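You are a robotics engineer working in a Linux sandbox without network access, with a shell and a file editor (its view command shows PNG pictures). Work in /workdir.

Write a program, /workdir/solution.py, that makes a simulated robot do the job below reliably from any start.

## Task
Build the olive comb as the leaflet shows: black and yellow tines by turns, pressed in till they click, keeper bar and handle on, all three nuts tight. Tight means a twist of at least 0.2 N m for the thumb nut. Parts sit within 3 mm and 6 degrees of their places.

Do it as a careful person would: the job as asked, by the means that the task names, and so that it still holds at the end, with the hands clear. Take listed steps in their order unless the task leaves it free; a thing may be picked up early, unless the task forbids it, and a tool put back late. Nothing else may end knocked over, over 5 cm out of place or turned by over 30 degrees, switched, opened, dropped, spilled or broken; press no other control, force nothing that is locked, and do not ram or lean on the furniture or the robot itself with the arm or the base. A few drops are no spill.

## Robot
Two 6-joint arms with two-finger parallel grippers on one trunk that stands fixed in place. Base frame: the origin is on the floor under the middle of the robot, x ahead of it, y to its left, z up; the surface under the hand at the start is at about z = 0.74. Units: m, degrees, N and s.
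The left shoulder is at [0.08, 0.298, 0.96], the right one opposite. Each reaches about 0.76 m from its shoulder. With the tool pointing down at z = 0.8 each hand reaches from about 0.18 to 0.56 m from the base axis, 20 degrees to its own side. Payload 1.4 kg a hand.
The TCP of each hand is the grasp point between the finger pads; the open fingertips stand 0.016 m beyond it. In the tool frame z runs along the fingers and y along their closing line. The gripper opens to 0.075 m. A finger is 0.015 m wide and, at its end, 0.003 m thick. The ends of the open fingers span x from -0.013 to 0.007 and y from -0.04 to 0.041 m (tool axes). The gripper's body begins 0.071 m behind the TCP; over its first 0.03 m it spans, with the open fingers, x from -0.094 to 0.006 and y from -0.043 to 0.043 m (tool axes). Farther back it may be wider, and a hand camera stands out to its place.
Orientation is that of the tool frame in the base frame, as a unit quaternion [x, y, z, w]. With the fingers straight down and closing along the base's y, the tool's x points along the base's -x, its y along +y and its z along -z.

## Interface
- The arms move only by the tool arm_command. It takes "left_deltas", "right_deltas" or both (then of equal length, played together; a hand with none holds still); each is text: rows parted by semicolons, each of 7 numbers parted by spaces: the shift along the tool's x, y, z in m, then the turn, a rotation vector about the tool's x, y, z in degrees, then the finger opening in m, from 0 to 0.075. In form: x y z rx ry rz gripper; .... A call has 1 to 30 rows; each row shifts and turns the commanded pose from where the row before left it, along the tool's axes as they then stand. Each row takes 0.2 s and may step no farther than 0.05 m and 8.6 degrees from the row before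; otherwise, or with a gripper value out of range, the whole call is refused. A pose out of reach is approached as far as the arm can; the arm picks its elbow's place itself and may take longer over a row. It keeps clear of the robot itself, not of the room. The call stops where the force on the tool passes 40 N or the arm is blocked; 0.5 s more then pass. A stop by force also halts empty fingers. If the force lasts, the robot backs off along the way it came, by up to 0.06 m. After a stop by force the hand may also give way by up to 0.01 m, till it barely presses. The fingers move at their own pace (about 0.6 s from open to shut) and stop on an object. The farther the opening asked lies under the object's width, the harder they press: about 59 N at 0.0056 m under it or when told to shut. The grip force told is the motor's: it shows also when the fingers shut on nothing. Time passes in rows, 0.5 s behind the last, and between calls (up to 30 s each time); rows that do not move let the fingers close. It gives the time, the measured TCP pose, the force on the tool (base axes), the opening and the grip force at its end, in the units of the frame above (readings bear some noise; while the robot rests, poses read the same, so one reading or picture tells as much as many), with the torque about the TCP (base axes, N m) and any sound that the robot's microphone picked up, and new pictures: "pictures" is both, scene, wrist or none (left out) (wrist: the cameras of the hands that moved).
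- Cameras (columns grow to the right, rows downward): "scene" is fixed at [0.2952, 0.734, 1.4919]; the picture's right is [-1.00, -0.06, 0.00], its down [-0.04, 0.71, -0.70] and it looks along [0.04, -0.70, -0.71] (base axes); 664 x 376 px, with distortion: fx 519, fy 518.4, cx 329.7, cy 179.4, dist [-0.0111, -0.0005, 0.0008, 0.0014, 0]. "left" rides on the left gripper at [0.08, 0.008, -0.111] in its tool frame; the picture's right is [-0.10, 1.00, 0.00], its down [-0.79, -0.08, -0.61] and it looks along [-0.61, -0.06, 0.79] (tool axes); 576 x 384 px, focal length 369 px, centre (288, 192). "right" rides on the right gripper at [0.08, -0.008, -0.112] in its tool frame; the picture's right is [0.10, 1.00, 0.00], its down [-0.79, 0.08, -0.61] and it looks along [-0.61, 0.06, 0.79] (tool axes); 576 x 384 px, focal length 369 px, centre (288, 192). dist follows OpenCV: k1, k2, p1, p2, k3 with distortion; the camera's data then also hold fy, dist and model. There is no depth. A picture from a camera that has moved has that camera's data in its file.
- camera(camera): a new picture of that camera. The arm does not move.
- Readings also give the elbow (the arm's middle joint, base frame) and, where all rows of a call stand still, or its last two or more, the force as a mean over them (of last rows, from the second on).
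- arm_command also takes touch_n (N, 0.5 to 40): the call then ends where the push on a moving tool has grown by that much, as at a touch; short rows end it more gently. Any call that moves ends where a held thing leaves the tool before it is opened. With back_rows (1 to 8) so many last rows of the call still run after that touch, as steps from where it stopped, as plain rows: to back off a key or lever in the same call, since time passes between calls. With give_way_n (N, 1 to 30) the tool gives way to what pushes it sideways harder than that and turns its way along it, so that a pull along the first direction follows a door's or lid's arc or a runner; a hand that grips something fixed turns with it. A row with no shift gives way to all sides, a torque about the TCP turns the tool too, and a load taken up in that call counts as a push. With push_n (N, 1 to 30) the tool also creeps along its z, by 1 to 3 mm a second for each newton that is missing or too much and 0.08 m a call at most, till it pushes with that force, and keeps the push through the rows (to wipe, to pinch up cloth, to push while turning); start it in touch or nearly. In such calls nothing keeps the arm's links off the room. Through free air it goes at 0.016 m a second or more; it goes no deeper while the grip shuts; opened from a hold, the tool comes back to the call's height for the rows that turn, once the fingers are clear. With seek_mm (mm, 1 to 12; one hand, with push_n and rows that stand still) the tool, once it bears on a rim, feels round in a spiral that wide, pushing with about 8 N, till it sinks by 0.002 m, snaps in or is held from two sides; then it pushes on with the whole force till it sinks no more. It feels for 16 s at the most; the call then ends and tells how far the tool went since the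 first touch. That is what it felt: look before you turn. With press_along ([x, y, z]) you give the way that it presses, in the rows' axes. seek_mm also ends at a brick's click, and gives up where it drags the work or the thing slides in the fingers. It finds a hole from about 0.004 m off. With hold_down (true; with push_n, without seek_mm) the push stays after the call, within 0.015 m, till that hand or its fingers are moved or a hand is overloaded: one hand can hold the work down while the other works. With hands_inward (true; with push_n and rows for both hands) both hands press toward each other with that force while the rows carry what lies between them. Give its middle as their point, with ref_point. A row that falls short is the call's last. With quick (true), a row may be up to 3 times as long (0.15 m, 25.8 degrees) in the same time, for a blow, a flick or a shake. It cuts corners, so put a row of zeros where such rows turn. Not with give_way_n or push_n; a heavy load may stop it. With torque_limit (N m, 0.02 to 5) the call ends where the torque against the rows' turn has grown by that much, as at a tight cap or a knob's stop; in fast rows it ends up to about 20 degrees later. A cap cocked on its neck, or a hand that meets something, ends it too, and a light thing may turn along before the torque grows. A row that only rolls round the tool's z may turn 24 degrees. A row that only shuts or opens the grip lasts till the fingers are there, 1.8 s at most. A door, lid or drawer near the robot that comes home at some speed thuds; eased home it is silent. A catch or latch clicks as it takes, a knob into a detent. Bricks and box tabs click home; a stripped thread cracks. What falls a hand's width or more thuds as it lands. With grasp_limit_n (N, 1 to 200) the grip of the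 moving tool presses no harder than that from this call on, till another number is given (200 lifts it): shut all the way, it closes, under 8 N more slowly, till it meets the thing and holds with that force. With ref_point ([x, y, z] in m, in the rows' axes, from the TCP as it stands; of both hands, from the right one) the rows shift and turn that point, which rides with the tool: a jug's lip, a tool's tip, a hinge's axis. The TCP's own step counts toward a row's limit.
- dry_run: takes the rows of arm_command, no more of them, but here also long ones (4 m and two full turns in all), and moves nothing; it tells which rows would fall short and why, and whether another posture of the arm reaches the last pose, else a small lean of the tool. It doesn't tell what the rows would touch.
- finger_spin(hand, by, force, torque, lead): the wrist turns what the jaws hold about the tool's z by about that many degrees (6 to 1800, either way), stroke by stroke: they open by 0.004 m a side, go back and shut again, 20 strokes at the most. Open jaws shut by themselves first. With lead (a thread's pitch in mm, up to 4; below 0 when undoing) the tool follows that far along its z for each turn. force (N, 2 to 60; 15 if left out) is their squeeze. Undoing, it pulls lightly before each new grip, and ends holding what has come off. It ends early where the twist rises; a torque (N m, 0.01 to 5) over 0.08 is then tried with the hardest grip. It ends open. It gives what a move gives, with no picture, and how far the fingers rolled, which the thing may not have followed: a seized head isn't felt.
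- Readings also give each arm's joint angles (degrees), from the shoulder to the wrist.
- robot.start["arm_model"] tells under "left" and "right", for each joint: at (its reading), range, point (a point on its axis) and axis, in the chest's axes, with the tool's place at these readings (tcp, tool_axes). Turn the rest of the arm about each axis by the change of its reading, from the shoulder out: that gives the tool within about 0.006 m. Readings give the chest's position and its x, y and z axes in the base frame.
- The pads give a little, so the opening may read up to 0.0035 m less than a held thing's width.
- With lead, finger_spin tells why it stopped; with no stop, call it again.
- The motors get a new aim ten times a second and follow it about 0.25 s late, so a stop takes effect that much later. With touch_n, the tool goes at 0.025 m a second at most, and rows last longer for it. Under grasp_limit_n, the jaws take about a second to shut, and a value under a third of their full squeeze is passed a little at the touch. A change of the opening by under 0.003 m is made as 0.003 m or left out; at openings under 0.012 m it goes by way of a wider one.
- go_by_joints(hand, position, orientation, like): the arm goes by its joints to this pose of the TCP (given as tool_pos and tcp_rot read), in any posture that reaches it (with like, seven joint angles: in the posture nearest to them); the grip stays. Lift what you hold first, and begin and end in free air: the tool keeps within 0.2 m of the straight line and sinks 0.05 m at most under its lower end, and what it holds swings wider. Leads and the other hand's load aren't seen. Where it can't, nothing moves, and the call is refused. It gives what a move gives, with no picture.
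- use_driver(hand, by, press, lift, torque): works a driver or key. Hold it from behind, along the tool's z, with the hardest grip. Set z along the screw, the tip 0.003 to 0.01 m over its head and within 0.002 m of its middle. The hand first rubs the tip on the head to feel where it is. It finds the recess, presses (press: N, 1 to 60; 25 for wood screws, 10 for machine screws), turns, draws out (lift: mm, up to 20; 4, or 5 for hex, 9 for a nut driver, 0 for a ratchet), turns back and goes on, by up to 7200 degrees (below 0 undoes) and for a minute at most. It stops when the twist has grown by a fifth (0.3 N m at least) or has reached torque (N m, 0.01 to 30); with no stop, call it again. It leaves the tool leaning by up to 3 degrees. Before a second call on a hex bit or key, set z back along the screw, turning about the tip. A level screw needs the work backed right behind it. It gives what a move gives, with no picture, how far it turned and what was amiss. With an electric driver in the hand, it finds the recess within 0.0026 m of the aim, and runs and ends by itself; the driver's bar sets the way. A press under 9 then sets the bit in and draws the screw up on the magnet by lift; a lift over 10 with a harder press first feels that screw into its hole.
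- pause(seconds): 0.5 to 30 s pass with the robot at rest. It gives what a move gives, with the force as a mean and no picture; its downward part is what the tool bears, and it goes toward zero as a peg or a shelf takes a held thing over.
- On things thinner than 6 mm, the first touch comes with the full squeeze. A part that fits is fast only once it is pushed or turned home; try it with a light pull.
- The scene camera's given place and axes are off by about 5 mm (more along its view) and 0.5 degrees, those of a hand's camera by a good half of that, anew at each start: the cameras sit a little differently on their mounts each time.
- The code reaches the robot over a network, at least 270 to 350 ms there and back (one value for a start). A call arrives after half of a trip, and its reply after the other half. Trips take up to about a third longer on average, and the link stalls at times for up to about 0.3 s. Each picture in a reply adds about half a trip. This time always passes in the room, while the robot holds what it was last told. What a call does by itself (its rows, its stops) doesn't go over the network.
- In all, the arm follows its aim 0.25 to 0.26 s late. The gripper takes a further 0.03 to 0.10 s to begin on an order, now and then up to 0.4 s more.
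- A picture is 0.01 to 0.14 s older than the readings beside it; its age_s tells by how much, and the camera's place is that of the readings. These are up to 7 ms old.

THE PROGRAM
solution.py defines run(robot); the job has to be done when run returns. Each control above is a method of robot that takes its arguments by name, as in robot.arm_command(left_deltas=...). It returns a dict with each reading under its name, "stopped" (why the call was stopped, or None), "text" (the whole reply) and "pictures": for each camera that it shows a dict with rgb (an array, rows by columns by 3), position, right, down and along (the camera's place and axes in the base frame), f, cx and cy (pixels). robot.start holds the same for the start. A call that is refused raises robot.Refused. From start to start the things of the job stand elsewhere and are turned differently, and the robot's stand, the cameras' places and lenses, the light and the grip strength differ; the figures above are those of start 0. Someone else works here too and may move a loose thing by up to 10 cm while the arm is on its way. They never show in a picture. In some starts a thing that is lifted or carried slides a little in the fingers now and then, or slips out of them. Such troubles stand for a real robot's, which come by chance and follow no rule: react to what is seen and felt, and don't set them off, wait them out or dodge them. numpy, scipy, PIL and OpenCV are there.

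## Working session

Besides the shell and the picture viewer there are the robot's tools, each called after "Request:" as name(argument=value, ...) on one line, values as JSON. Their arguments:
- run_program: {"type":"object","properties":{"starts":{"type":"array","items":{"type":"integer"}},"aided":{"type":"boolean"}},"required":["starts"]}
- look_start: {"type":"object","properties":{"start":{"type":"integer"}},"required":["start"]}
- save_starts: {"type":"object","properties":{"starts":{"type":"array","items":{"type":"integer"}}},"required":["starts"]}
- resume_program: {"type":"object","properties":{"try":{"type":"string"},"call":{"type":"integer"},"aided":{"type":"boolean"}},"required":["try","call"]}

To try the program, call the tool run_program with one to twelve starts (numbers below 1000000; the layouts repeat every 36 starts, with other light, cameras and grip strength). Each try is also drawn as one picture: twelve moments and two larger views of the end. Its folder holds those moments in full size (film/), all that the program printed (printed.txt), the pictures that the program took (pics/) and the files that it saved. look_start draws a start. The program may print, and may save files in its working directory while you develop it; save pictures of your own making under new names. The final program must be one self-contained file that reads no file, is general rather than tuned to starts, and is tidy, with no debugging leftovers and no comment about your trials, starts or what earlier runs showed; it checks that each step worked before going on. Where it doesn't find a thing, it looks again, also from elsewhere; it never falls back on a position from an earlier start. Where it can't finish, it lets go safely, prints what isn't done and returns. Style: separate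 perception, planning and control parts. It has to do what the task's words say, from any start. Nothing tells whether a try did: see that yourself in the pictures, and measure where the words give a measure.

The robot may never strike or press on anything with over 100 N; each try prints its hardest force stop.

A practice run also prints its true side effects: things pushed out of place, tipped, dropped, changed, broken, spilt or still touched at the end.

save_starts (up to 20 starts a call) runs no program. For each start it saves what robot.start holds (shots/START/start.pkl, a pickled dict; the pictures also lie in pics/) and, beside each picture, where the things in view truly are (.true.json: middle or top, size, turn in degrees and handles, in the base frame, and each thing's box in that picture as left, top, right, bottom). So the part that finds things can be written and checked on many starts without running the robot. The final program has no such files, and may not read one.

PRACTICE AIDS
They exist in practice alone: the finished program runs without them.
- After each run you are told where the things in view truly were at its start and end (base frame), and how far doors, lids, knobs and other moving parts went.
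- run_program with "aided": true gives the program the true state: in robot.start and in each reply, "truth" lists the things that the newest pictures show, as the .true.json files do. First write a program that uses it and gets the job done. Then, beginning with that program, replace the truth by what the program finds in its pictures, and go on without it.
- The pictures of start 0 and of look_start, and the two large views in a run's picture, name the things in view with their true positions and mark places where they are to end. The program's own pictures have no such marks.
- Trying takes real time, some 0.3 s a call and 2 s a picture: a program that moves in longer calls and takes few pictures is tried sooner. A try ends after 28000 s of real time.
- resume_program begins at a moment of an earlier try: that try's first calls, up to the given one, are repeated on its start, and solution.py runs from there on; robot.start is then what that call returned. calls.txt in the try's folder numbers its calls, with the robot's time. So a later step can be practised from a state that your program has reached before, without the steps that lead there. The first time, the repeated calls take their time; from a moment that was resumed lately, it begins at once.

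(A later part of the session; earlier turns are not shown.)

```bash
cd /workdir && cat src/d_planning.py src/f_control.py
```

```text
# =============================================================================================
# Planning: reach, room and paths
# =============================================================================================

OPEN = 75 * MM
TRAVEL_Z = TABLE_Z + 130 * MM   # only the leaflet stands higher
LIFT = 20 * MM                  # a way between things begins and ends straight up by this much
PLINTH = np.array([0.182, 0.43, 0.867])     # the upper front corners of what the arms stand on
BULK = np.array([[-17, 0, -9], [-38, 0, -73], [80, 0, -115]]) * MM      # fingers, body, camera
OFF_PLINTH = np.array([44, 73, 23]) * MM
OFF_SHOULDER = np.array([150, 150, 110]) * MM
WRIST = [(3, -2, -8, 52), (3, 73, -75, 38),                 # balls: link, x, z and radius (mm)
         (6, -46, -160, 37), (6, -70, -75, 55), (6, 80, -125, 24)]
SCANT, AMPLE = 4 * MM, 26 * MM  # reserves of reach; a stretched arm strays from its readings
DETOURS = np.array(sorted(grid(range(-120, 121, 3), range(-30, 31, 2)),
                          key=lambda detour: np.hypot(detour[0], 8 * detour[1]))) * [MM, DEG]


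def bearing(side, point):
    """The heading from an arm's base to a point."""
    return np.arctan2(point[1] - ARM_BASE[side][1, 3], point[0] - ARM_BASE[side][0, 3])


def nearer_side(point):
    return min(SIDES, key=lambda side: length(point[:2] - ARM_BASE[side][:2, 3]))


def body_room(side, joints):
    """How much nearer to the robot's own body the hand may come in these postures."""
    spots = apply(ARM_BASE[side] @ link_frames(joints)[-1], BULK)
    return np.minimum(length((abs(spots) - PLINTH).clip(0)) - OFF_PLINTH,
                      length(spots[..., :2] - ARM_BASE[side][:2, 3]) - OFF_SHOULDER).min(-1)


def wrist_room(world, tools):
    """How far apart, seen from above, the robot takes its wrists to be at each side's tool poses."""
    def balls(side):
        frames = ARM_BASE[side] @ link_frames(world.joints_for(side, tools[side])[0])
        return [(frames[link][..., :2, :] @ [x * MM, 0, z * MM, 1], radius * MM)
                for link, x, z, radius in WRIST]

    return np.min([length(middle - other) - radius - other_radius
                   for (middle, radius), (other, other_radius) in grid(*map(balls, SIDES))], 0)


def effort(world, side, tools, reserve):
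    """How awkward tool poses are for an arm; infinite within a reserve of its limits."""
    joints, spare = map(np.array, world.joints_for(side, tools))
    near = (spare > 0) & (tools[..., 0, 3] < 0.42)
    spare[near] = np.minimum(spare[near], 2 * body_room(side, joints[near]))
    to_stops = np.minimum(joints - JOINT_LOW, JOINT_HIGH - joints).min(-1)
    possible = (spare > reserve) & (to_stops / DEG > np.minimum(reserve / MM, 6))
    cost = (5 * ramp(spare, 45 * MM, 0)**2 + 0.3 * (joints[..., 4] / (30 * DEG))**2
            + 0.2 * (joints[..., 5] / (60 * DEG))**2)
    for mishap in world.mishaps:
        cost = cost + 3 * np.exp(-(((tools - mishap) * [1.5, 1.5, 1.5, 25])**2).sum((-1, -2)))
    return np.where(possible, cost, np.inf)


def in_reach(world, side, tools, reserve):
    return np.isfinite(effort(world, side, tools, reserve))


def obstacles(world, without=()):
    """Points on all the things but these."""
    return np.vstack([apply(world.pose(name), SHAPES[name].cloud) for name in world.things()
                      if name not in without] + [np.zeros((1, 3))])


def room(shape, frame, points, enough=15 * MM):
    """How far a shape at this pose keeps from these points, up to what is enough."""
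    local = apply(inverse(frame), points)
    near = (local > shape.corners.min(0) - enough) & (local < shape.corners.max(0) + enough)
    return shape.distance(local[near.all(1)]).min(initial=enough)


def is_clear(world, side, tools, margin=12 * MM):
    """Whether a hand and its load keep away from all other things at all these tool poses."""
    bodies = [(world.shape(name), world.relative(name, side)) for name in world.family(side)]
    points = obstacles(world, world.family(side))
    return all(room(shape, tool @ place, points, margin) >= margin
               for tool in tools for shape, place in bodies)


def raised(world, side, tool, height):
    """The tool pose lifted till hand and load are above a height, and drawn in or tilted by as
    little as brings it within reach."""
    bulk = np.vstack([apply(world.relative(name, side), world.shape(name).corners)
                      for name in world.family(side)])
    height = max(height, apply(tool, bulk)[:, 2].min())
    inward = unit((ARM_BASE[side] - tool)[:3, 3] * [1, 1, 0])
    for drawn, tilt in (DETOURS[:1].T, DETOURS.T):
        tools = np.tile(tool, (len(drawn), 1, 1))
        tilts = Rotation.from_rotvec(np.outer(tilt, np.cross(inward, [0, 0, 1])))
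        tools[:, :3, :3] = tilts.as_matrix() @ tool[:3, :3]
        tools[:, :3, 3] += np.outer(drawn, inward)
        tools[:, 2, 3] = height - (tools[:, 2, :3] @ bulk.T).min(1)
        possible = in_reach(world, side, tools, 0.8 * SCANT)
        if possible.any():
            break
    return tools[possible.argmax()]


def straight_path(world, side, start, goal):
    """The joint readings along a straight way, without those at its start."""
    way = max(length(goal[:3, 3] - start[:3, 3]),
              0.15 * length(rotation_vector(inverse(start) @ goal)))
    shares = np.linspace(0, 1, int(way / (4 * MM)) + 2)[1:]
    return world.joints_for(side, between(start, goal, shares))[0]


def travel_path(world, side, goal, least):
    """The joint readings along three legs: up, across at the lowest clear height, and down."""
    def climb(tool, height):
        top = raised(world, side, tool, height)[2, 3] - tool[2, 3]
        top = max(top, 0 if is_clear(world, side, [tool]) else LIFT)
        return [raised(world, side, shift(z=z) @ tool, 0) for z in np.linspace(0, top, 8)]

    for height in np.arange(least, TRAVEL_Z + 70 * MM, 20 * MM):
        up, down = climb(world.pose(side), height), climb(goal, height)[::-1]
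        ends = world.joints_for(side, np.array([up[-1], down[0]]))[0]
        count = int(abs(ends[1] - ends[0]).max() / (3 * DEG)) + 3
        across = [raised(world, side, world.arm_frames(side, joints)[-1], height)
                  for joints in np.linspace(*ends, count)]
        if is_clear(world, side, across, np.interp(count, [5, 12], [12 * MM, 24 * MM])):
            break
    return [world.joints_for(side, np.array(leg))[0].clip(JOINT_LOW, JOINT_HIGH)
            for leg in (up[1:], across, [*down[:-1], goal])]


def paced(path, stride):
    """Postures along a path, at most a stride of the tool apart, easing in and out."""
    tools = np.array([link_frames(joints)[-1] for joints in path])
    steps = inverse(tools[:-1]) @ tools[1:]
    passed = np.r_[0, np.cumsum(np.maximum(length(steps[:, :3, 3]),
                                           0.3 * length(rotation_vector(steps))) + 1e-9)]
    for count in itertools.count(1):
        rank = np.arange(count)
        strides = stride * np.minimum(1, np.minimum(0.3 * (rank + 1), 0.1 * (count - rank)**1.5))
        if strides.sum() >= passed[-1]:
            marks = np.cumsum(strides) * passed[-1] / strides.sum()
            return np.transpose([np.interp(marks, passed, column) for column in path.T])


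def viewpoint(world, side, point, distance, roll=0.0):
    """A tool pose from which the hand's camera sees a point past the fingers, or None."""
    for farther, lean in itertools.product((0, 0.05, 0.1, 0.16, 0.24), (0, 12, -12, 24, 36, -24)):
        sight = CAMERA_MOUNT[side] @ shift(*(unit(np.array([0, -0.3, 1])) * (distance + farther)))
        tool = (shift(*point) @ leaning(bearing(side, point) + roll, lean * DEG)
                @ shift(*-sight[:3, 3]))
        if (tool[2, 3] > TRAVEL_Z + 20 * MM and in_reach(world, side, tool, 36 * MM)
                and is_clear(world, side, [tool], 30 * MM)):
            return raised(world, side, tool, TRAVEL_Z)
    return None


def stand_off(world, side, tool, back, aside=0.0):
    """A clear tool pose short of this one, from which the camera sees where the tool will go."""
    towards_base = np.sign((ARM_BASE[side][:3, 3] - tool[:3, 3]) @ tool[:3, 1])
    for distance in np.arange(back, 0.2, 15 * MM):
        off = raised(world, side, tool @ shift(y=aside * towards_base, z=-distance), 0)
        if is_clear(world, side, [off]):
            break
    return off


def parking(side):
    outward = np.sign(ARM_BASE[side][1, 3])
    return shift(0.2, outward * 0.5, 1.0) @ leaning(outward * 55 * DEG, 0)


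# =============================================================================================
# Control
# =============================================================================================

STIFFNESS = np.array([80, 80, 80, 40, 10, 10.0])    # N m per radian that a joint is off its aim
FULL_GRIP = 200


class Lead:
    """Learns how far each joint's aim has to be ahead of the posture that is wanted: by a bias that
    wanders, and by the joint's friction, the way that it last moved."""

    def __init__(self):
        self.way = np.zeros(6)
        self.terms = np.tile([0.0, 1.0], (6, 1))
        self.covariance = np.tile(np.diag([0.5 * DEG, 0.5])**2, (6, 1, 1))

    def factors(self, joints):
        friction = np.array([0.12, 0.05 + 0.035 * abs(sag_loads(joints)[0]), 0.15, 0.1, 0.15, 0.2])
        return np.c_[np.ones(6), self.way * friction * DEG]

    def aims(self, now, path):
        out = []
        for joints in path:
            moving = abs(joints - now) > 0.04 * DEG
            self.way = np.where(moving, np.sign(joints - now), self.way)
            now = np.where(moving, joints, now)
            out.append(joints + (self.terms * self.factors(joints)).sum(1))
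        return out

    def doubt(self, angle):
        self.covariance[:, 0, 0] += angle**2

    def start_over(self):
        self.terms[:, 0] = 0
        self.doubt(0.5 * DEG)

    def learn(self, wanted, reached):
        factors = self.factors(wanted)
        shared = np.einsum("nij,nj->ni", self.covariance, factors)
        gain = shared / ((shared * factors).sum(1, keepdims=True) + (0.08 * DEG)**2)
        self.covariance -= gain[:, :, None] * shared[:, None]
        self.terms = np.clip(self.terms + gain * np.clip(wanted - reached, -DEG, DEG)[:, None],
                             [-3 * DEG, 0], [3 * DEG, 3])


def rows_through(aims, quick):
    """The shifts and turns that lead from aim to aim, none of them longer than a row may be."""
    rows = []
    for start, end in itertools.pairwise(link_frames(joints)[-1] for joints in aims):
        step = inverse(start) @ end
        size = max(length(step[:3, 3]) / 0.049, length(rotation_vector(step)) / (8.55 * DEG))
        tools = between(start, end, np.linspace(0, 1, int(size / (3 if quick else 1)) + 2))
        steps = inverse(tools[:-1]) @ tools[1:]
        rows += list(np.c_[steps[:, :3, 3], rotation_vector(steps) / DEG])
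    return rows


class Arms:
    """Turns joint paths into rows, and hands the readings on to the world."""

    def __init__(self, robot, world):
        self.robot, self.world = robot, world
        self.reply = None
        self.take_readings(robot.start)
        self.aim = dict(world.joints)
        self.lead = {side: Lead() for side in SIDES}
        self.opening = dict.fromkeys(SIDES, OPEN)
        self.clicks = 0

    def take_readings(self, reply):
        self.reply = reply
        for side in SIDES:
            angles = np.delete(reply[f"{side}_joint angles"], 2)
            coarse = link_frames((angles - READING_ZEROS) * READING_SIGNS[side] * DEG)[-1]
            rotation = Rotation.from_quat(reply[f"{side}_tcp_rot"]).as_matrix() + coarse[:3, :3]
            tool = from_axes(rotation.T, reply[f"{side}_tool_pos"])
            self.world.read_arm(side, solve_joints(inverse(ARM_BASE[side]) @ tool)[0],
                                reply[f"{side}_finger_gap"])

    def view(self, camera, reply=None):
        view = View(camera, (reply or self.robot.camera(camera=camera))["pictures"][camera])
        if camera in SIDES:
            mount, load = self.world.mount[camera], self.world.held(camera)
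            view.hide_fingers(mount, self.world.gap[camera])
            if load:
                view.cover(SHAPES[load], inverse(mount) @ self.world.place[load])
        view.classify(self.world.eye(camera))
        return view

    def play(self, side, aims, **options):
        """Send an arm through these aims. Tells whether nothing stopped it."""
        rows = rows_through([self.aim[side], *aims], options.get("quick"))
        for first in range(0, len(rows), 30):
            text = "; ".join(" ".join(f"{value:.6f}" for value in (*row, self.opening[side]))
                             for row in rows[first:first + 30])
            self.take_readings(self.robot.arm_command(**{f"{side}_deltas": text}, **options))
            self.clicks += any(sound in self.reply["text"] for sound in ("snap", "click"))
            if self.reply["stopped"] or "out of reach" in self.reply["text"]:
                for halted in SIDES if self.reply["stopped"] else [side]:
                    self.aim[halted] = self.world.joints[halted]
                    self.lead[halted].start_over()
                self.mind_load(side)
                return False
        self.aim[side] = aims[-1]
        self.mind_load(side)
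        return True

    def mind_load(self, side):
        name = self.world.held(side)
        if name and self.world.gap[side] < 0.5 * GRIPS[name].widths.min():
            x, y, _ = self.world.pose(name)[:3, 3]
            self.world.put(name, on_table(x, y, 0) @ LYING[name])
            raise Lost(name)

    def follow(self, side, path, free=True, **options):
        """Play a path. If it ends in free air, learn from the miss."""
        start, lead = self.world.joints[side], self.lead[side]
        lead.doubt((0.06 + 0.4 * length(path[-1] - start)) * DEG)
        arrived = self.play(side, lead.aims(start, path), **options)
        if arrived and free:
            lead.learn(path[-1], self.world.joints[side])
        return arrived

    def check(self, side, goal):
        lowest = apply(goal, self.world.shape(side).corners)[:, 2].min()
        if lowest < TABLE_Z - 6 * MM or not in_reach(self.world, side, goal, 0):
            raise Trouble(f"the {side} arm cannot go where it should")

    def park(self, side):
        if length(self.world.pose(side)[:3, 3] - parking(side)[:3, 3]) > 60 * MM:
            self.travel(side, parking(side), alone=False)

    def park_idle(self):
        """Park the arms that hold nothing; one of them may have to make room for the other."""
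        for side in itertools.filterfalse(self.world.held, 2 * SIDES):
            with contextlib.suppress(Trouble):
                self.park(side)

    def travel(self, side, goal, least=TRAVEL_Z, alone=True):
        """Go over the things to a pose, no lower than a height, with the other arm out of the way."""
        self.check(side, goal)
        if alone:
            self.park(OTHER[side])
        path = [self.world.joints[side]]
        for leg, stride in zip(travel_path(self.world, side, goal, least), (24, 38, 16)):
            if abs(leg[-1] - path[-1]).max() > 0.02 * DEG:
                path += list(paced(np.vstack([path[-1], leg]), stride * MM))
        if not self.follow(side, path[1:] or path):
            raise Trouble(f"the {side} arm was stopped on its way")

    def glide(self, side, goal, stride=8 * MM, **options):
        """Move the tool in a straight line."""
        self.check(side, goal)
        path = straight_path(self.world, side, self.world.pose(side), goal)
        return self.follow(side, paced(np.vstack([self.world.joints[side], path]), stride), **options)

    def miss(self, side, goal, point=np.zeros(3)):
        """How far a point that rides with the tool is from where it would be at a goal."""
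        return (apply(self.world.pose(side), point[None]) - apply(goal, point[None]))[0]

    def settle(self, side, goal, within, point=np.zeros(3)):
        """Bring the tool to a pose, till a point that rides with it is where it should be."""
        for _ in range(5):
            if length(self.miss(side, goal, point) * [1, 1, 0.4]) < within:
                break
            self.glide(side, goal)

    def touch_down(self, side):
        """Let the tool sink till it, or what it holds, meets something."""
        tool = self.world.pose(side)
        self.glide(side, shift(z=TABLE_Z + 22 * MM - tool[2, 3]) @ tool, free=False, touch_n=6)

    def set_fingers(self, side, opening, squeeze=FULL_GRIP):
        self.opening[side] = opening
        self.lead[side].doubt(0.2 * DEG)        # the load may change
        self.play(side, [self.aim[side]] * 2, grasp_limit_n=squeeze)

    def leverage(self, side, joints, point):
        """How far the aim has to be ahead for each newton of a push down at a point."""
        twists, down = joint_twists(self.world.arm_frames(side, joints)), np.array([0, 0, -1.0])
        return twists.T @ np.r_[down, np.cross(point, down)] / STIFFNESS

    def press(self, side, point, force):
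        """Push straight down at a point and ease off again."""
        ahead = force * self.leverage(side, self.world.joints[side], point)
        shares = (0.15, 0.3, 0.45, 0.6, 0.75, 0.9, 1, 1, 1, 0.75, 0.5, 0.25, 0.1, 0)
        self.play(side, [self.aim[side] + share * ahead for share in shares])

    def bear_down(self, side, tools, point, forces, **options):
        """Go through tool poses, and push down at a point with one force, or one for each."""
        path = self.world.joints_for(side, np.array(tools))[0]
        forces = np.broadcast_to(forces, len(path))
        aims = self.lead[side].aims(self.world.joints[side], path)
        return self.play(side, [aim + force * self.leverage(side, joints, point)
                                for aim, joints, force in zip(aims, path, forces)], **options)

    def twist(self, side, point):
        """The torque (N m) that the hand puts on what it holds, clockwise round a point."""
        lever = self.world.pose(side)[:3, 3] - point
        return (self.reply[f"{side}_ft_torque"]
                + np.cross(lever, self.reply[f"{side}_contact_force"]))[2]
```

```bash
cd /workdir && cat src/b_shapes.py; cat dev/x4.py; cat dev/hexa.py; cat dev/hy.py; cat build.py
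```

```text
# =============================================================================================
# Models: the shapes of the parts
# =============================================================================================

ORANGE, GREEN, YELLOW, BLACK, METAL, WOOD, REDDISH, BRIGHT, DARK, CREASE = range(10)
PLAIN = -1                      # hides what lies behind it, but its own edges are not used

SOCKET_TOP = 24 * MM
SOCKET_X = np.arange(-5, 6) * 20 * MM
RACK_TOP = 16 * MM
TINE_PEG = 11 * MM              # a tine's origin is under its collar, above the peg
TINE_HEIGHT = {BLACK: 88 * MM, YELLOW: 66 * MM}
RACK_SLOTS = {BLACK: [shift((i - 2.5) * 36 * MM, 24 * MM, RACK_TOP) for i in range(6)],
              YELLOW: [shift((i - 2) * 36 * MM, -24 * MM, RACK_TOP) for i in range(5)]}
BAR_SEAT = shift(z=28 * MM)
HANDLE_HOLE = 68 * MM           # from the handle's middle, along its y
HANDLE_SEAT = shift(y=-62 * MM - HANDLE_HOLE)
NUT_WIDTH, NUT_HEIGHT = 27 * MM, 17 * MM
NUT_LOBES = 0.8 * MM            # by which its rim is not round
PITCH = 1 * MM


@dataclass(frozen=True)
class Stud:
    """A stud in the head's frame: its place, its top and the face that its nut bears on."""
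    x: float
    y: float
    top: float
    seat: float
    heading: float = 0.0    # of the part that the nut clamps


BAR_STUDS = (Stud(143 * MM, 0, 53 * MM, 40 * MM), Stud(-143 * MM, 0, 53 * MM, 40 * MM))
HANDLE_STUD = Stud(0, -62 * MM, 31.5 * MM, 19 * MM, 90 * DEG)


class Solid:
    """A convex body between two polygons that have as many corners."""

    def __init__(self, low, high, look):
        low, high = np.array(low, float) * MM, np.array(high, float) * MM
        n = len(low)
        this = np.arange(n)
        after = (this + 1) % n
        self.look = look
        self.corners = np.vstack([low, high])
        self.middle = self.corners.mean(0)
        normals = np.vstack([np.cross(high[after] - low, high - low[after]),
                             np.cross(low, low[after]).sum(0), np.cross(high, high[after]).sum(0)])
        faces = np.vstack([(low + low[after] + high + high[after]) / 4, low.mean(0), high.mean(0)])
        self.normals = unit(normals) * np.sign(((faces - self.middle) * normals).sum(1))[:, None]
        self.offsets = (self.normals * faces).sum(1)
        self.starts = np.vstack([low, low, high])
        self.ends = np.vstack([high, low[after], high[after]])
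        self.face_a = self.normals[np.tile(this, 3)]
        self.face_b = self.normals[np.r_[(this - 1) % n, [n] * n, [n + 1] * n]]


class Loop:
    """A closed line on a face; `look` says how its inside differs from its outside."""

    def __init__(self, points, look, facing=1):
        self.look = look
        self.starts = np.array(points, float) * MM
        self.ends = np.roll(self.starts, -1, 0)
        self.middle = self.starts.mean(0)
        self.face_a = np.tile([0.0, 0.0, facing], (len(self.starts), 1))
        self.face_b = -self.face_a


class Shape:
    """Solids and loops, and probes: points that should (+) or should not (-) show a colour.

    Edges under the height `shaded` are lost in the thing's own shadow.
    """

    def __init__(self, solids, loops=(), probes=(), shaded=-np.inf):
        parts = [*solids, *loops]
        counts = [len(part.starts) for part in parts]
        self.solids = solids
        self.probes = [(np.array(points, float) * MM, look, w) for points, look, w in probes]
        self.starts = np.vstack([part.starts for part in parts])
        self.ends = np.vstack([part.ends for part in parts])
        self.face_a = np.vstack([part.face_a for part in parts])
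        self.face_b = np.vstack([part.face_b for part in parts])
        self.middles = np.repeat([part.middle for part in parts], counts, 0)
        self.looks = np.repeat([part.look for part in parts], counts)
        self.looks[np.maximum(self.starts, self.ends)[:, 2] < shaded * MM] = PLAIN
        self.is_loop = np.repeat([isinstance(part, Loop) for part in parts], counts)
        self.corners = np.vstack([solid.corners for solid in solids])
        self.normals = np.vstack([solid.normals for solid in solids])
        self.offsets = np.concatenate([solid.offsets for solid in solids])
        self.first_faces = np.cumsum([0] + [len(solid.offsets) for solid in solids[:-1]])
        self.solid_looks = np.array([solid.look for solid in solids])
        self.centre = (self.corners.min(0) + self.corners.max(0)) / 2
        self.radius = length(self.corners - self.centre).max()

    def cloud(self):
        """Points along all edges and just under all faces, a few millimetres apart."""
        edges = [np.linspace(a, b, int(length(b - a) / (5 * MM)) + 2)
                 for a, b in zip(self.starts, self.ends)]
        lattice = np.array(grid(*(np.arange(high - 0.1 * MM, low, -10 * MM) for low, high
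                                  in zip(self.corners.min(0), self.corners.max(0)))))
        skin = lattice[abs(self.distance(lattice) + 4 * MM) < 4 * MM]
        return thinned(np.vstack([self.corners, *edges, skin]), 4 * MM)

    def distance(self, points):
        """How far points lie outside the shape, at least; below zero inside it."""
        beyond = points @ self.normals.T - self.offsets
        return np.maximum.reduceat(beyond, self.first_faces, -1).min(-1)

    def cast(self, eye, points):
        """The share of the way from the eye to each point at which it meets the shape, and the
        look of what it meets."""
        shares, looks = np.full(len(points), np.inf), np.full(len(points), PLAIN)
        near = length(np.cross(unit(points - eye), self.centre - eye)) < self.radius
        if near.any():
            slope = (points[near] - eye) @ self.normals.T + 1e-15
            crossing = (self.offsets - self.normals @ eye) / slope
            enter = np.maximum.reduceat(np.where(slope < 0, crossing, 0), self.first_faces, 1)
            leave = np.minimum.reduceat(np.where(slope > 0, crossing, 9), self.first_faces, 1)
            enter[enter >= leave] = np.inf
            shares[near], looks[near] = enter.min(1), self.solid_looks[enter.argmin(1)]
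        return shares, looks

    def outline(self, eye, spacing):
        """Points on silhouettes and facing loops, an angle apart: places, outward ways, edges."""
        sight = eye - self.starts
        front_a, front_b = (sight * self.face_a).sum(1) > 0, (sight * self.face_b).sum(1) > 0
        edges = np.flatnonzero((front_a != front_b) & (self.looks != PLAIN)
                               & (front_a | ~self.is_loop))
        angles = length(unit(sight[edges]) - unit(eye - self.ends[edges]))
        passed = np.r_[0, np.cumsum(angles)]
        marks = np.arange(spacing / 2, passed[-1], spacing)
        index = np.searchsorted(passed, marks) - 1
        edges, share = edges[index], (marks - passed[index]) / angles[index]
        along = self.ends[edges] - self.starts[edges]
        points = self.starts[edges] + share[:, None] * along
        outward = unit(np.cross(along, points - eye))
        outward *= np.sign(((points - self.middles[edges]) * outward).sum(1))[:, None]
        return points, outward, edges


def thinned(points, spacing):
    return points[np.unique(np.floor(points / spacing), axis=0, return_index=True)[1]]


def level(corners, z):
    return [(x, y, z) for x, y in corners]


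def rectangle(x0, x1, y0, y1, z):
    return level([(x0, y0), (x1, y0), (x1, y1), (x0, y1)], z)


def circle(x, y, z, radius):
    angles = np.arange(12) * 30 * DEG
    radius = radius * 1.015         # as wide, on average, as the true circle
    return level(zip(x + radius * np.cos(angles), y + radius * np.sin(angles)), z)


def box(x0, x1, y0, y1, z0, z1, look=PLAIN):
    return Solid(rectangle(x0, x1, y0, y1, z0), rectangle(x0, x1, y0, y1, z1), look)


def cone(x, y, z0, z1, r0, r1, look=PLAIN):
    return Solid(circle(x, y, z0, r0), circle(x, y, z1, r1), look)


def grid(*axes):
    return list(itertools.product(*axes))


def head_shape():
    """The origin is on the table under the middle socket; the neck points along -y."""
    web = [(-50.6, -17), (50.6, -17), (16, -60), (-16, -60)]
    solids = [box(-159.3, 159.3, -17, 17, 0.8, 11.2, ORANGE),
              box(-16, 16, -85.8, -17, 0.8, 7, ORANGE),
              Solid(level(web, 0.8), level(web, 5.7), ORANGE)]
    loops = []
    for s in (1, -1):
        solids += [box(s * 127.4, s * 158.5, -12.4, 12.4, 11, 27.7, ORANGE),
                   box(s * 11, s * 16, -85.8, -17, 7, 16, ORANGE)]
        loops += [Loop(rectangle(s * 127.4, s * 158.5, -12.4, 12.4, 27.7), CREASE),
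                  Loop(rectangle(s * 11, s * 16, -85.8, -19, 16), CREASE)]
    for stud in (*BAR_STUDS, HANDLE_STUD):
        solids.append(cone(stud.x / MM, stud.y / MM, 7, stud.top / MM, 3, 3))
    for x in SOCKET_X / MM:
        solids.append(cone(x, 0, 11, 24, 9.1, 9.1, ORANGE))
        loops += [Loop(circle(x, 0, 24, 9.1), CREASE), Loop(circle(x, 0, 22.4, 4.1), DARK)]
    along = np.linspace(-150, 150, 11)
    inside = grid(along, (-9, 9), [8]) + grid((-11, 11), (-30, -45, -60, -76), [7])
    around = (grid(along, [36], [8]) + grid((-150, -110, -70, 70, 110, 150), [-36], [8])
              + grid((-178, 178), (-9, 9), [8]) + grid((-34, 34), [-76], [7]))
    return Shape(solids, loops, [(inside, ORANGE, 1), (around, ORANGE, -1)])


def rack_shape():
    inside = grid(np.linspace(-100, 100, 6), (-38, 0, 38), [16])
    around = grid((-90, -30, 30, 90), (-68, 68), [8]) + grid((-130, 130), (-30, 0, 30), [8])
    return Shape([box(-112, 112, -48, 48, 0, 16)],
                 [Loop(rectangle(-112.1, 112.1, -48.1, 48.1, 16), CREASE)],
                 [(inside, WOOD, 1), (around, WOOD, -1)])


def tine_shape(colour):
    top = TINE_HEIGHT[colour] / MM
    profile = [(-TINE_PEG / MM, -9, 2.45, 3.68), (-9, 0, 3.68, 3.68), (0, 4.45, 7.5, 7.5),
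               (4.45, top - 22, 4.8, 4.8), (top - 22, top, 4.8, 2.3)]
    solids = [cone(0, 0, *piece, colour) for piece in profile]
    return Shape(solids, [], [(grid([0], [0], np.linspace(3, top - 10, 6)), colour, 0.25)])


def bar_shape():
    holes = [(x, 6) for x in SOCKET_X / MM] + [(stud.x / MM, 3.7) for stud in BAR_STUDS]
    loops = [Loop(rectangle(-160, 160, -12, 12, 12), BRIGHT)]
    loops += [Loop(circle(x, 0, 12, radius), DARK) for x, radius in holes]
    inside = (grid((-154, -132, -116, 116, 132, 154), (-5, 5), [12])
              + grid(range(-90, 91, 20), (-7, 7), [12]))
    around = grid(np.linspace(-150, 150, 9), (-28, 28), [8]) + grid((-172, 172), (-6, 0, 6), [10])
    return Shape([box(-160, 160, -12, 12, 0, 12)], loops,
                 [(inside, METAL, 1), (around, METAL, -1)])


def handle_shape():
    """A rounded wooden grip, and a flat tang along +y."""
    def ring(y, size):
        quarter = np.array([13 + 6.6j, 11.3 + 11.3j, 6.6 + 13j])
        return [(c.real, y, 13 + c.imag) for i in range(4) for c in size * quarter * 1j**i]

    rings = [ring(*at) for at in ((-92.7, 0.62), (-91, 0.86), (-86.3, 1), (32.4, 1), (37.1, 0.86),
                                  (38.8, 0.62))]
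    grip = [Solid(a, b, WOOD) for a, b in itertools.pairwise(rings)]
    loops = [Loop(rectangle(-10, 10, 38, 91.8, 19.1), CREASE),
             Loop(circle(0, HANDLE_HOLE / MM, 19.1, 3.75), DARK)]
    along = np.linspace(-82, 28, 6)
    around = grid((-29, 29), along, [13]) + grid((-5, 5), (-110, 56), [13])
    return Shape([*grip, box(-10, 10, 36, 92, 7, 19.1)], loops,
                 [(grid((-5, 5), along, [13]), WOOD, 0.7), (around, WOOD, -0.9),
                  (grid((-4, 4), (48, 58, 82), [19]), METAL, 0.3),
                  (grid((-24, 24), (58, 82), [13]), METAL, -0.3)], shaded=8)


def nut_shape():
    return Shape([cone(0, 0, 0, 4.7, 6, 6), cone(0, 0, 4.7, 17, 13.1, 13.1, GREEN)],
                 [Loop(circle(0, 0, 17, 3.1), DARK)],
                 [(circle(0, 0, 12, 8), GREEN, 1), (circle(0, 0, 11, 25), GREEN, -2)])


def leaflet_shape():
    """A sheet that leans on its stand, known by the three rows of combs that are drawn on it."""
    def strokes(middles):
        return [(x + along, -96.5 + 0.451 * (up - 0.2 * along), 0.892 * (up - 0.2 * along))
                for x, up in middles for along in (-36, -12, 12, 36)]

    drawn = [(0, 216), (133, 216), (-133, 120), (0, 120), (133, 120), (-133, 46), (0, 46)]
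    blank = [(x, up + 24) for x, up in drawn] + [(x, up - 28) for x, up in drawn]
    return Shape([Solid(rectangle(-210, 210, -96.5, 96.5, 0), rectangle(-210, 210, 35, 40, 265),
                        PLAIN)], [],
                 [(strokes([(-133, 216)]), ORANGE, 0.4), (strokes(drawn), REDDISH, 0.6),
                  (strokes(blank), REDDISH, -0.6)])


@functools.lru_cache(maxsize=None)
def hand_shape(gap_mm, stroke_mm=0):
    """Fingers, gripper body, wrist motor and camera, in the tool's frame.

    With a stroke, the fingers fill all the room that they pass through as they open by that much.
    """
    camera = [[(x, y, z) for x, z in ((89, -105), (102, -122), (85, -136), (71, -118))]
              for y in (-20, 20)]
    solids = [box(-94, 6, -43, 43, -101, -70), cone(-44, 0, -240, -101, 36, 36),
              Solid(*camera, PLAIN), box(-10, 80, -12, 12, -130, -114)]
    sections = [(16, -6.5, 3), (-12, -28, 7.5), (-40, -54, 19), (-56, -88, 25), (-70, -88, 28)]
    for s in (1, -1):
        rings = [rectangle(back, 6.3, s * gap_mm / 2, s * ((gap_mm + stroke_mm) / 2 + thick), z)
                 for z, back, thick in sections]
        solids += [Solid(a, b, PLAIN) for a, b in itertools.pairwise(rings)]
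    return Shape(solids)


# A finger's outline as its own camera sees it, from the outer flank over the tip to the back edge;
# y counts from the pad.
FINGER_OUTLINE = np.array([[6.47, 24.6, -54], [6.08, 7.47, -11.91], [6.2, 2.55, 15.32],
                           [4.77, 0.26, 15.9], [-7.64, -0.37, 12.4], [-47.34, 1.99, -32.43]]) * MM

TINES = {f"{word} tine {i + 1}": colour for word, colour in (("yellow", YELLOW), ("black", BLACK))
         for i in range(len(RACK_SLOTS[colour]))}
NUTS = ("nut 1", "nut 2", "nut 3")
SHAPES = {"head": head_shape(), "rack": rack_shape(), "bar": bar_shape(), "handle": handle_shape(),
          "leaflet": leaflet_shape(), **{name: nut_shape() for name in NUTS},
          **{name: tine_shape(colour) for name, colour in TINES.items()}}
LYING = {name: shift(z=7.5 * MM) @ turn(y=np.pi / 2 + 4.5 * MM / TINE_HEIGHT[TINES[name]])
         if name in TINES else np.eye(4) for name in SHAPES}     # how each thing rests on the table


def main(job, rec, label):
    w, a = job.world, job.arms
    if not label:
        job.look_round(); rec.snap('surveyed')
    try:
        while job.steps:
            rec.snap(job.steps[0].name + '+' * (len(job.steps) == 3))
            job.persist(job.steps[0]); job.steps.pop(0)
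        print('done')
    except Trouble as t: print('GAVE UP', t); say('GAVE UP', t)
    job.withdraw()
# angle of each nut against the head (mod 60) from the wrist pictures
import sys; sys.path.insert(0,'dev')
from rp import *
def hexangle(w,v,seat):
    F=inverse(w.eye(v.camera))@w.pose('head')@shift(*seat)
    G=v.maps[GREEN];c=v.pixels(apply(F,np.array([[0,0,.011]])))[0].round().astype(int);r=48
    if c[0]<r or c[1]<r or c[0]>576-r or c[1]>384-r: return None
    g=cv2.resize(G[c[1]-r:c[1]+r,c[0]-r:c[0]+r].astype(np.float32),None,fx=3,fy=3)-.5;best=[]
    for a in range(0,60,2):
        t=(a+np.arange(6)*60)*DEG;sc=[]
        for rad in (.0135,.0141):
            P=np.array([(rad*np.cos(x),rad*np.sin(x),z) for x in t for z in (.0047,.017)])
            p=(v.pixels(apply(F,P))-c+r-6+.5)*3-.5;m=np.zeros(((2*r-12)*3,)*2,np.float32);cv2.fillConvexPoly(m,cv2.convexHull((p*16).astype(np.int32)),1,8,4)
            sc.append(cv2.matchTemplate(g,m,cv2.TM_CCORR).max())
        best.append(max(sc))
    z=(np.array(best)*np.exp(6j*np.arange(0,60,2)*DEG)).sum();return np.angle(z)/6/DEG%60
if __name__=='__main__':
  for d in sorted(glob.glob(f'/workdir/runs/{sys.argv[1]}*')):
    R=Run(os.path.basename(d)); lines=[(int(l[1:].split()[0]),l) for l in open(d+'/out.txt') if l.startswith('[')]
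    marks=[i for i,l in lines if 'SNAP nut' in l]
    if not marks: continue
    a=marks[-1];ev=[]
    for i,l in lines:
        if i<a: continue
        if '< wring' in l: ev.append((i,'W%d'%(100*float(l.split()[-1]))))
        if 'torque grew' in l: ev.append((i,'S'))
        if 'TROUBLE' in l and (not ev or ev[-1][1]!='!'): ev.append((i,'!'))
    if not ev: continue
    s=min([i for i,e in ev if e=='S'],default=10**6)
    for i in R.P:
        if i>s and 'scene' not in R.L[i][2]['pictures']:
            w,v=R.view(i)
            if length(w.eye(v.camera)[:3,3]-(w.pose('head')@shift(y=-.062))[:3,3])>.29: continue
            if not track(w,v,'head') and not recognise(w,v,'head',w.pose('head')): continue
            h=hexangle(w,v,(0,-.062,.019));T=R.L[i][2].get('truth') or [];N=[t for t in T if 'nut' in t['name'] and abs(t['centre'][2]-.768)<.003];H=[t for t in T if t['name']=='comb head']
            if h is not None: ev.append((i,'%d'%h+('(%d)'%((N[0]['yaw']-H[0]['yaw'])%60) if N and H else '')))
    print(d[-3:],' '.join(e[1] for e in sorted(ev)),flush=True)
import sys; sys.path.insert(0,'dev')
from rp import *
for d in sorted(glob.glob(f'/workdir/runs/{sys.argv[1]}*')):
    R=Run(os.path.basename(d)); lines=open(d+'/out.txt').read().split('\n')
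    marks=[(int(l[1:].split()[0]),l.split('SNAP ')[1].strip()) for l in lines if 'SNAP' in l and 'trouble' not in l]+[(10**6,'')]
    for k,((a,nut),(b,_)) in enumerate(zip(marks,marks[1:])):
        if not nut.startswith('nut') or (len(sys.argv)>2 and marks[k-1][1]!='handle'): continue
        ev=[]
        for l in lines:
            if not l.startswith('['): continue
            i=int(l[1:].split()[0])
            if a<=i<b:
                if '< wring' in l: ev.append((i,'W%d'%(100*float(l.split()[-1]))))
                if 'torque grew' in l: ev.append((i,'S'))
                if 'TROUBLE' in l: ev.append((i,'!'))
                if '> move head' in l: ev.append((i+.5,'MOVE'))
        last=None;pos=[]
        for i in R.P:
            if a<=i<=b:
                H=[t for t in R.L[i][2].get('truth') or [] if t['name']=='comb head']
                if H: pos.append(H[0]['centre'][:2])
                if H and H[0]['yaw']!=last: last=H[0]['yaw'];ev.append((i,'%d'%last))
        if pos: print(d.split('start')[1],nut[-1],np.round((np.array(pos[-1])-pos[0])/MM),' '.join(e[1] for e in sorted(ev)))
# build.py [final | devmain [run snaplabel]]
import glob,sys,pickle,zlib,base64
s=''.join(open(f).read() for f in sorted(glob.glob('/workdir/src/*.py'))).rstrip()+'\n'
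open('/workdir/dev/sol.py','w').write(s)
if len(sys.argv)>1:
    if sys.argv[1]!='final':
        snap=label=None;n=0
        if len(sys.argv)>2:
            label=sys.argv[3];n,b=pickle.load(open(glob.glob(f'/workdir/runs/{sys.argv[2]}/snaps.pkl')[0],'rb'))[label];snap=base64.b64encode(b).decode();print('resume at call',n)
        s+=open('/workdir/dev/rec.py').read()+open(f'/workdir/dev/{sys.argv[1]}.py').read()+f'\nSNAP_LABEL={label!r}\nSNAP={snap!r}\nSNAP_BASE={n}\n'
    compile(s,'s','exec')
    open('/workdir/solution.py','w').write(s)
```

```bash
cd /workdir; grep -n "post" src_v7/*.py | head -50
```

```text
src_v7/c_perception.py:187:# arm stretches, its sag, its tool, a rest that holds only near the present posture, and the play in
src_v7/d_planning.py:29:    """How much nearer to the robot's own body the hand may come in these postures."""
src_v7/f_control.py:12:    """Learns how far each joint's aim has to be ahead of the posture that is wanted: by a bias that
src_v7/g_job.py:358:        self.side, self.hold, self.span, post = plan
src_v7/g_job.py:360:        def off_post():
src_v7/g_job.py:361:            return length(self.arms.miss(OTHER[self.side], world.pose("head") @ post))
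src_v7/g_job.py:363:        if off_post() > 12 * MM:
src_v7/g_job.py:364:            hands.reach_for(OTHER[self.side], "head", post, GRIPS["end"].widths[0], 70 * MM)
src_v7/g_job.py:366:        if off_post() > 18 * MM:
```

```bash
cd /workdir && export OMP_NUM_THREADS=1 && ls runs | tail -45 | tr '\n' ' '; python dev/hy.py 042 h; python dev/hy.py 038 h
```

```text
025_start38 026_start38 027_start38 028_start38 029_start38 030_start38 031_start38 032_start38 033_start38 034_start106 034_start44 034_start54 034_start60 034_start67 034_start90 035_start67 036_start67 037_start67 038_start360 038_start363 038_start364 038_start366 038_start367 038_start370 038_start371 038_start372 038_start373 038_start376 038_start377 038_start379 039_start1 040_start1 041_start1 042_start380 042_start381 042_start382 042_start385 042_start386 042_start387 042_start388 042_start389 042_start390 042_start391 042_start393 042_start395 380 1 [-6. 11.] -70 S -68 W35 W45 W35 W33
381 1 [51. 16.] -65 ! -51 -52 -51 S W32 -50 W39 -52 W49 W57 -53
382 2 [ -3. -21.] -77 -76 -77 -78 S -76 W40 -77 W33 ! -100 W34 ! -105 W33 -120
385 3 [-17.  -5.] -49 -50 -51 S -50 W36 W25 -52 W44 -54 W46 -57
386 3 [ 12. -15.] -77 S W38 -79 W26 ! -104 W45 W69 -111
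387 2 [-25. -16.] -102 -103 -104 S W53 -103 W68 -106 W33 ! -130 W11 ! -143 S -145 W43 ! -149 W47 -153 W41 -152 W42
388 2 [23. 85.] -91 -90 -91 -92 S -91 W42 -90 W34 ! -110 W40 ! -117 W30 ! -140 MOVE -151 W50 -158
389 2 [ 2. 13.] -102 -101 S ! -97 S -94 W30 -92 W35 ! -91 W38 ! -104 W30 -103 W33 -101
390 2 [ -9. -15.] -41 -42 -43 S -42 W51 W56 ! -49 W53 ! -59 W65 -67
391 3 [  44. -117.] -58 -59 S -60 W40 -61 W50 ! -67 MOVE -40 W67 -43 W69 -45
393 3 [21. 76.] -100 -99 S -95 W28 W45 ! -94 MOVE -140 W44 W39
395 3 [16.  6.] -103 -102 -103 S W26 -102 W33 -103 W32 -101 W27 -104 W31 -102 W31 -105 W23 -107 W27 -108 ! W26 ! ! ! ! ! ! ! ! ! ! !
360 3 [-16. -90.] -99 ! ! ! ! -98 S -102 W-2 S -99 W6 S W7 -100 S -102 W5 S -104 W4 S -107 W0 S W0 S ! -110 -111 S -113 W3 S -116 W5 S ! -119 S -120 W32 ! ! -125 MOVE -120 W-1 -118 S ! -124 S -127 W22 ! -129 W30 ! -130 W39 !
363 1 [-1.  1.] -72 -73 S W27 -72 W47 W46 -73 W36
364 2 [2. 4.] -59 ! -60 -61 S -63 ! S -59 W37 -62 W35 -61 W31 -62 W36 -61
366 3 [-6.  1.] -102 -103 S -107 W24 W32 -108 W39 W57 -107
367 2 [  0. -97.] -87 -88 S -92 W31 -91 ! MOVE -100 W21 ! W24 -102 W36 -101
370 3 [-11.  -6.] -30 -31 -32 -33 -34 -35 S W26 -38 W25 -36 W40 -38 W34 -37
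371 2 [ 3. -9.] -80 ! ! -81 ! S -79 W39 W56 ! -83 W33 -86 ! ! W27 W60 -89
372 3 [ 2. -6.] -102 ! S ! -106 S -105 W45 -107 W36 -110 W39 ! -114 W58 -118
376 1 [-1.  6.] -73 ! -74 -75 S W22 -74 W30 W36 W39 -76
379 3 [-65.  14.] -117 -118 -120 S ! -124 ! MOVE -130 S -133 W45 ! ! ! ! ! MOVE ! MOVE ! MOVE ! MOVE ! MOVE !
```

```bash
cd /workdir && grep -n '"end"' -A3 src_v7/e_grips.py | head -40; python dev/hexa.py 042
```

```text
71:GRIPS["end"] = Grips(SHAPES["head"], 2,
72-                     grips_at([(143, 0, 33)], 41, 11.5, (0, 180), (-30, -20, *LEANS)))
73-
74-
--
151:    costs = hold_costs(world, "end", places, crowding("end", head, points, 0), reserve)
152:    leftward = places[:, 1, :3] @ unit((GRIPS["end"].tools[0] - seat)[:, :3, 3]).T
153-    return np.where(np.stack([leftward, -leftward], 1)[:, :, None] > 0.35, costs, np.inf)[:, ::-1]
154-
155-
--
167:            GRIPS["end"].tools[cheapest(steadying[side])])
168-
169-
170-# =============================================================================================
380 S 31 W35 8 W45 58 W35 55 W33
381 ! S 29(54) W32 54(29) W39 49(18) W49 37(1) W57
382 S 27 W40 54 W33 ! 49 W34 ! 52 49 W33
385 S 21 W36 3 W25 57 W44 50 W46
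386 S 56 W38 36 W26 ! 31 W45 11 W69
387 S 54 W53 29 W68 W33 ! 7 W11 ! 12 S 12 W43 ! 6 58 W47 57 W41 55 W42
388 S 50 W42 31 W34 ! 29 W40 ! 19 W30 ! 13 14 16 W50
389 S ! 21 20 S 17 W30 46 W35 ! 52(21) W38 ! 51 W30 51 W33
390 S 39 W51 22 W56 ! 12 12 W53 ! 7 W65
391 S 5 W40 41 W50 ! 25 25 25 29 W67 24 W69
393 S 42 W28 16 W45 ! 7 9 12 W44 10 W39
395 S 21 W26 2 W33 53 W32 32 W27 41 W31 39 W31 44 W23 38 W27 30 ! W26
```

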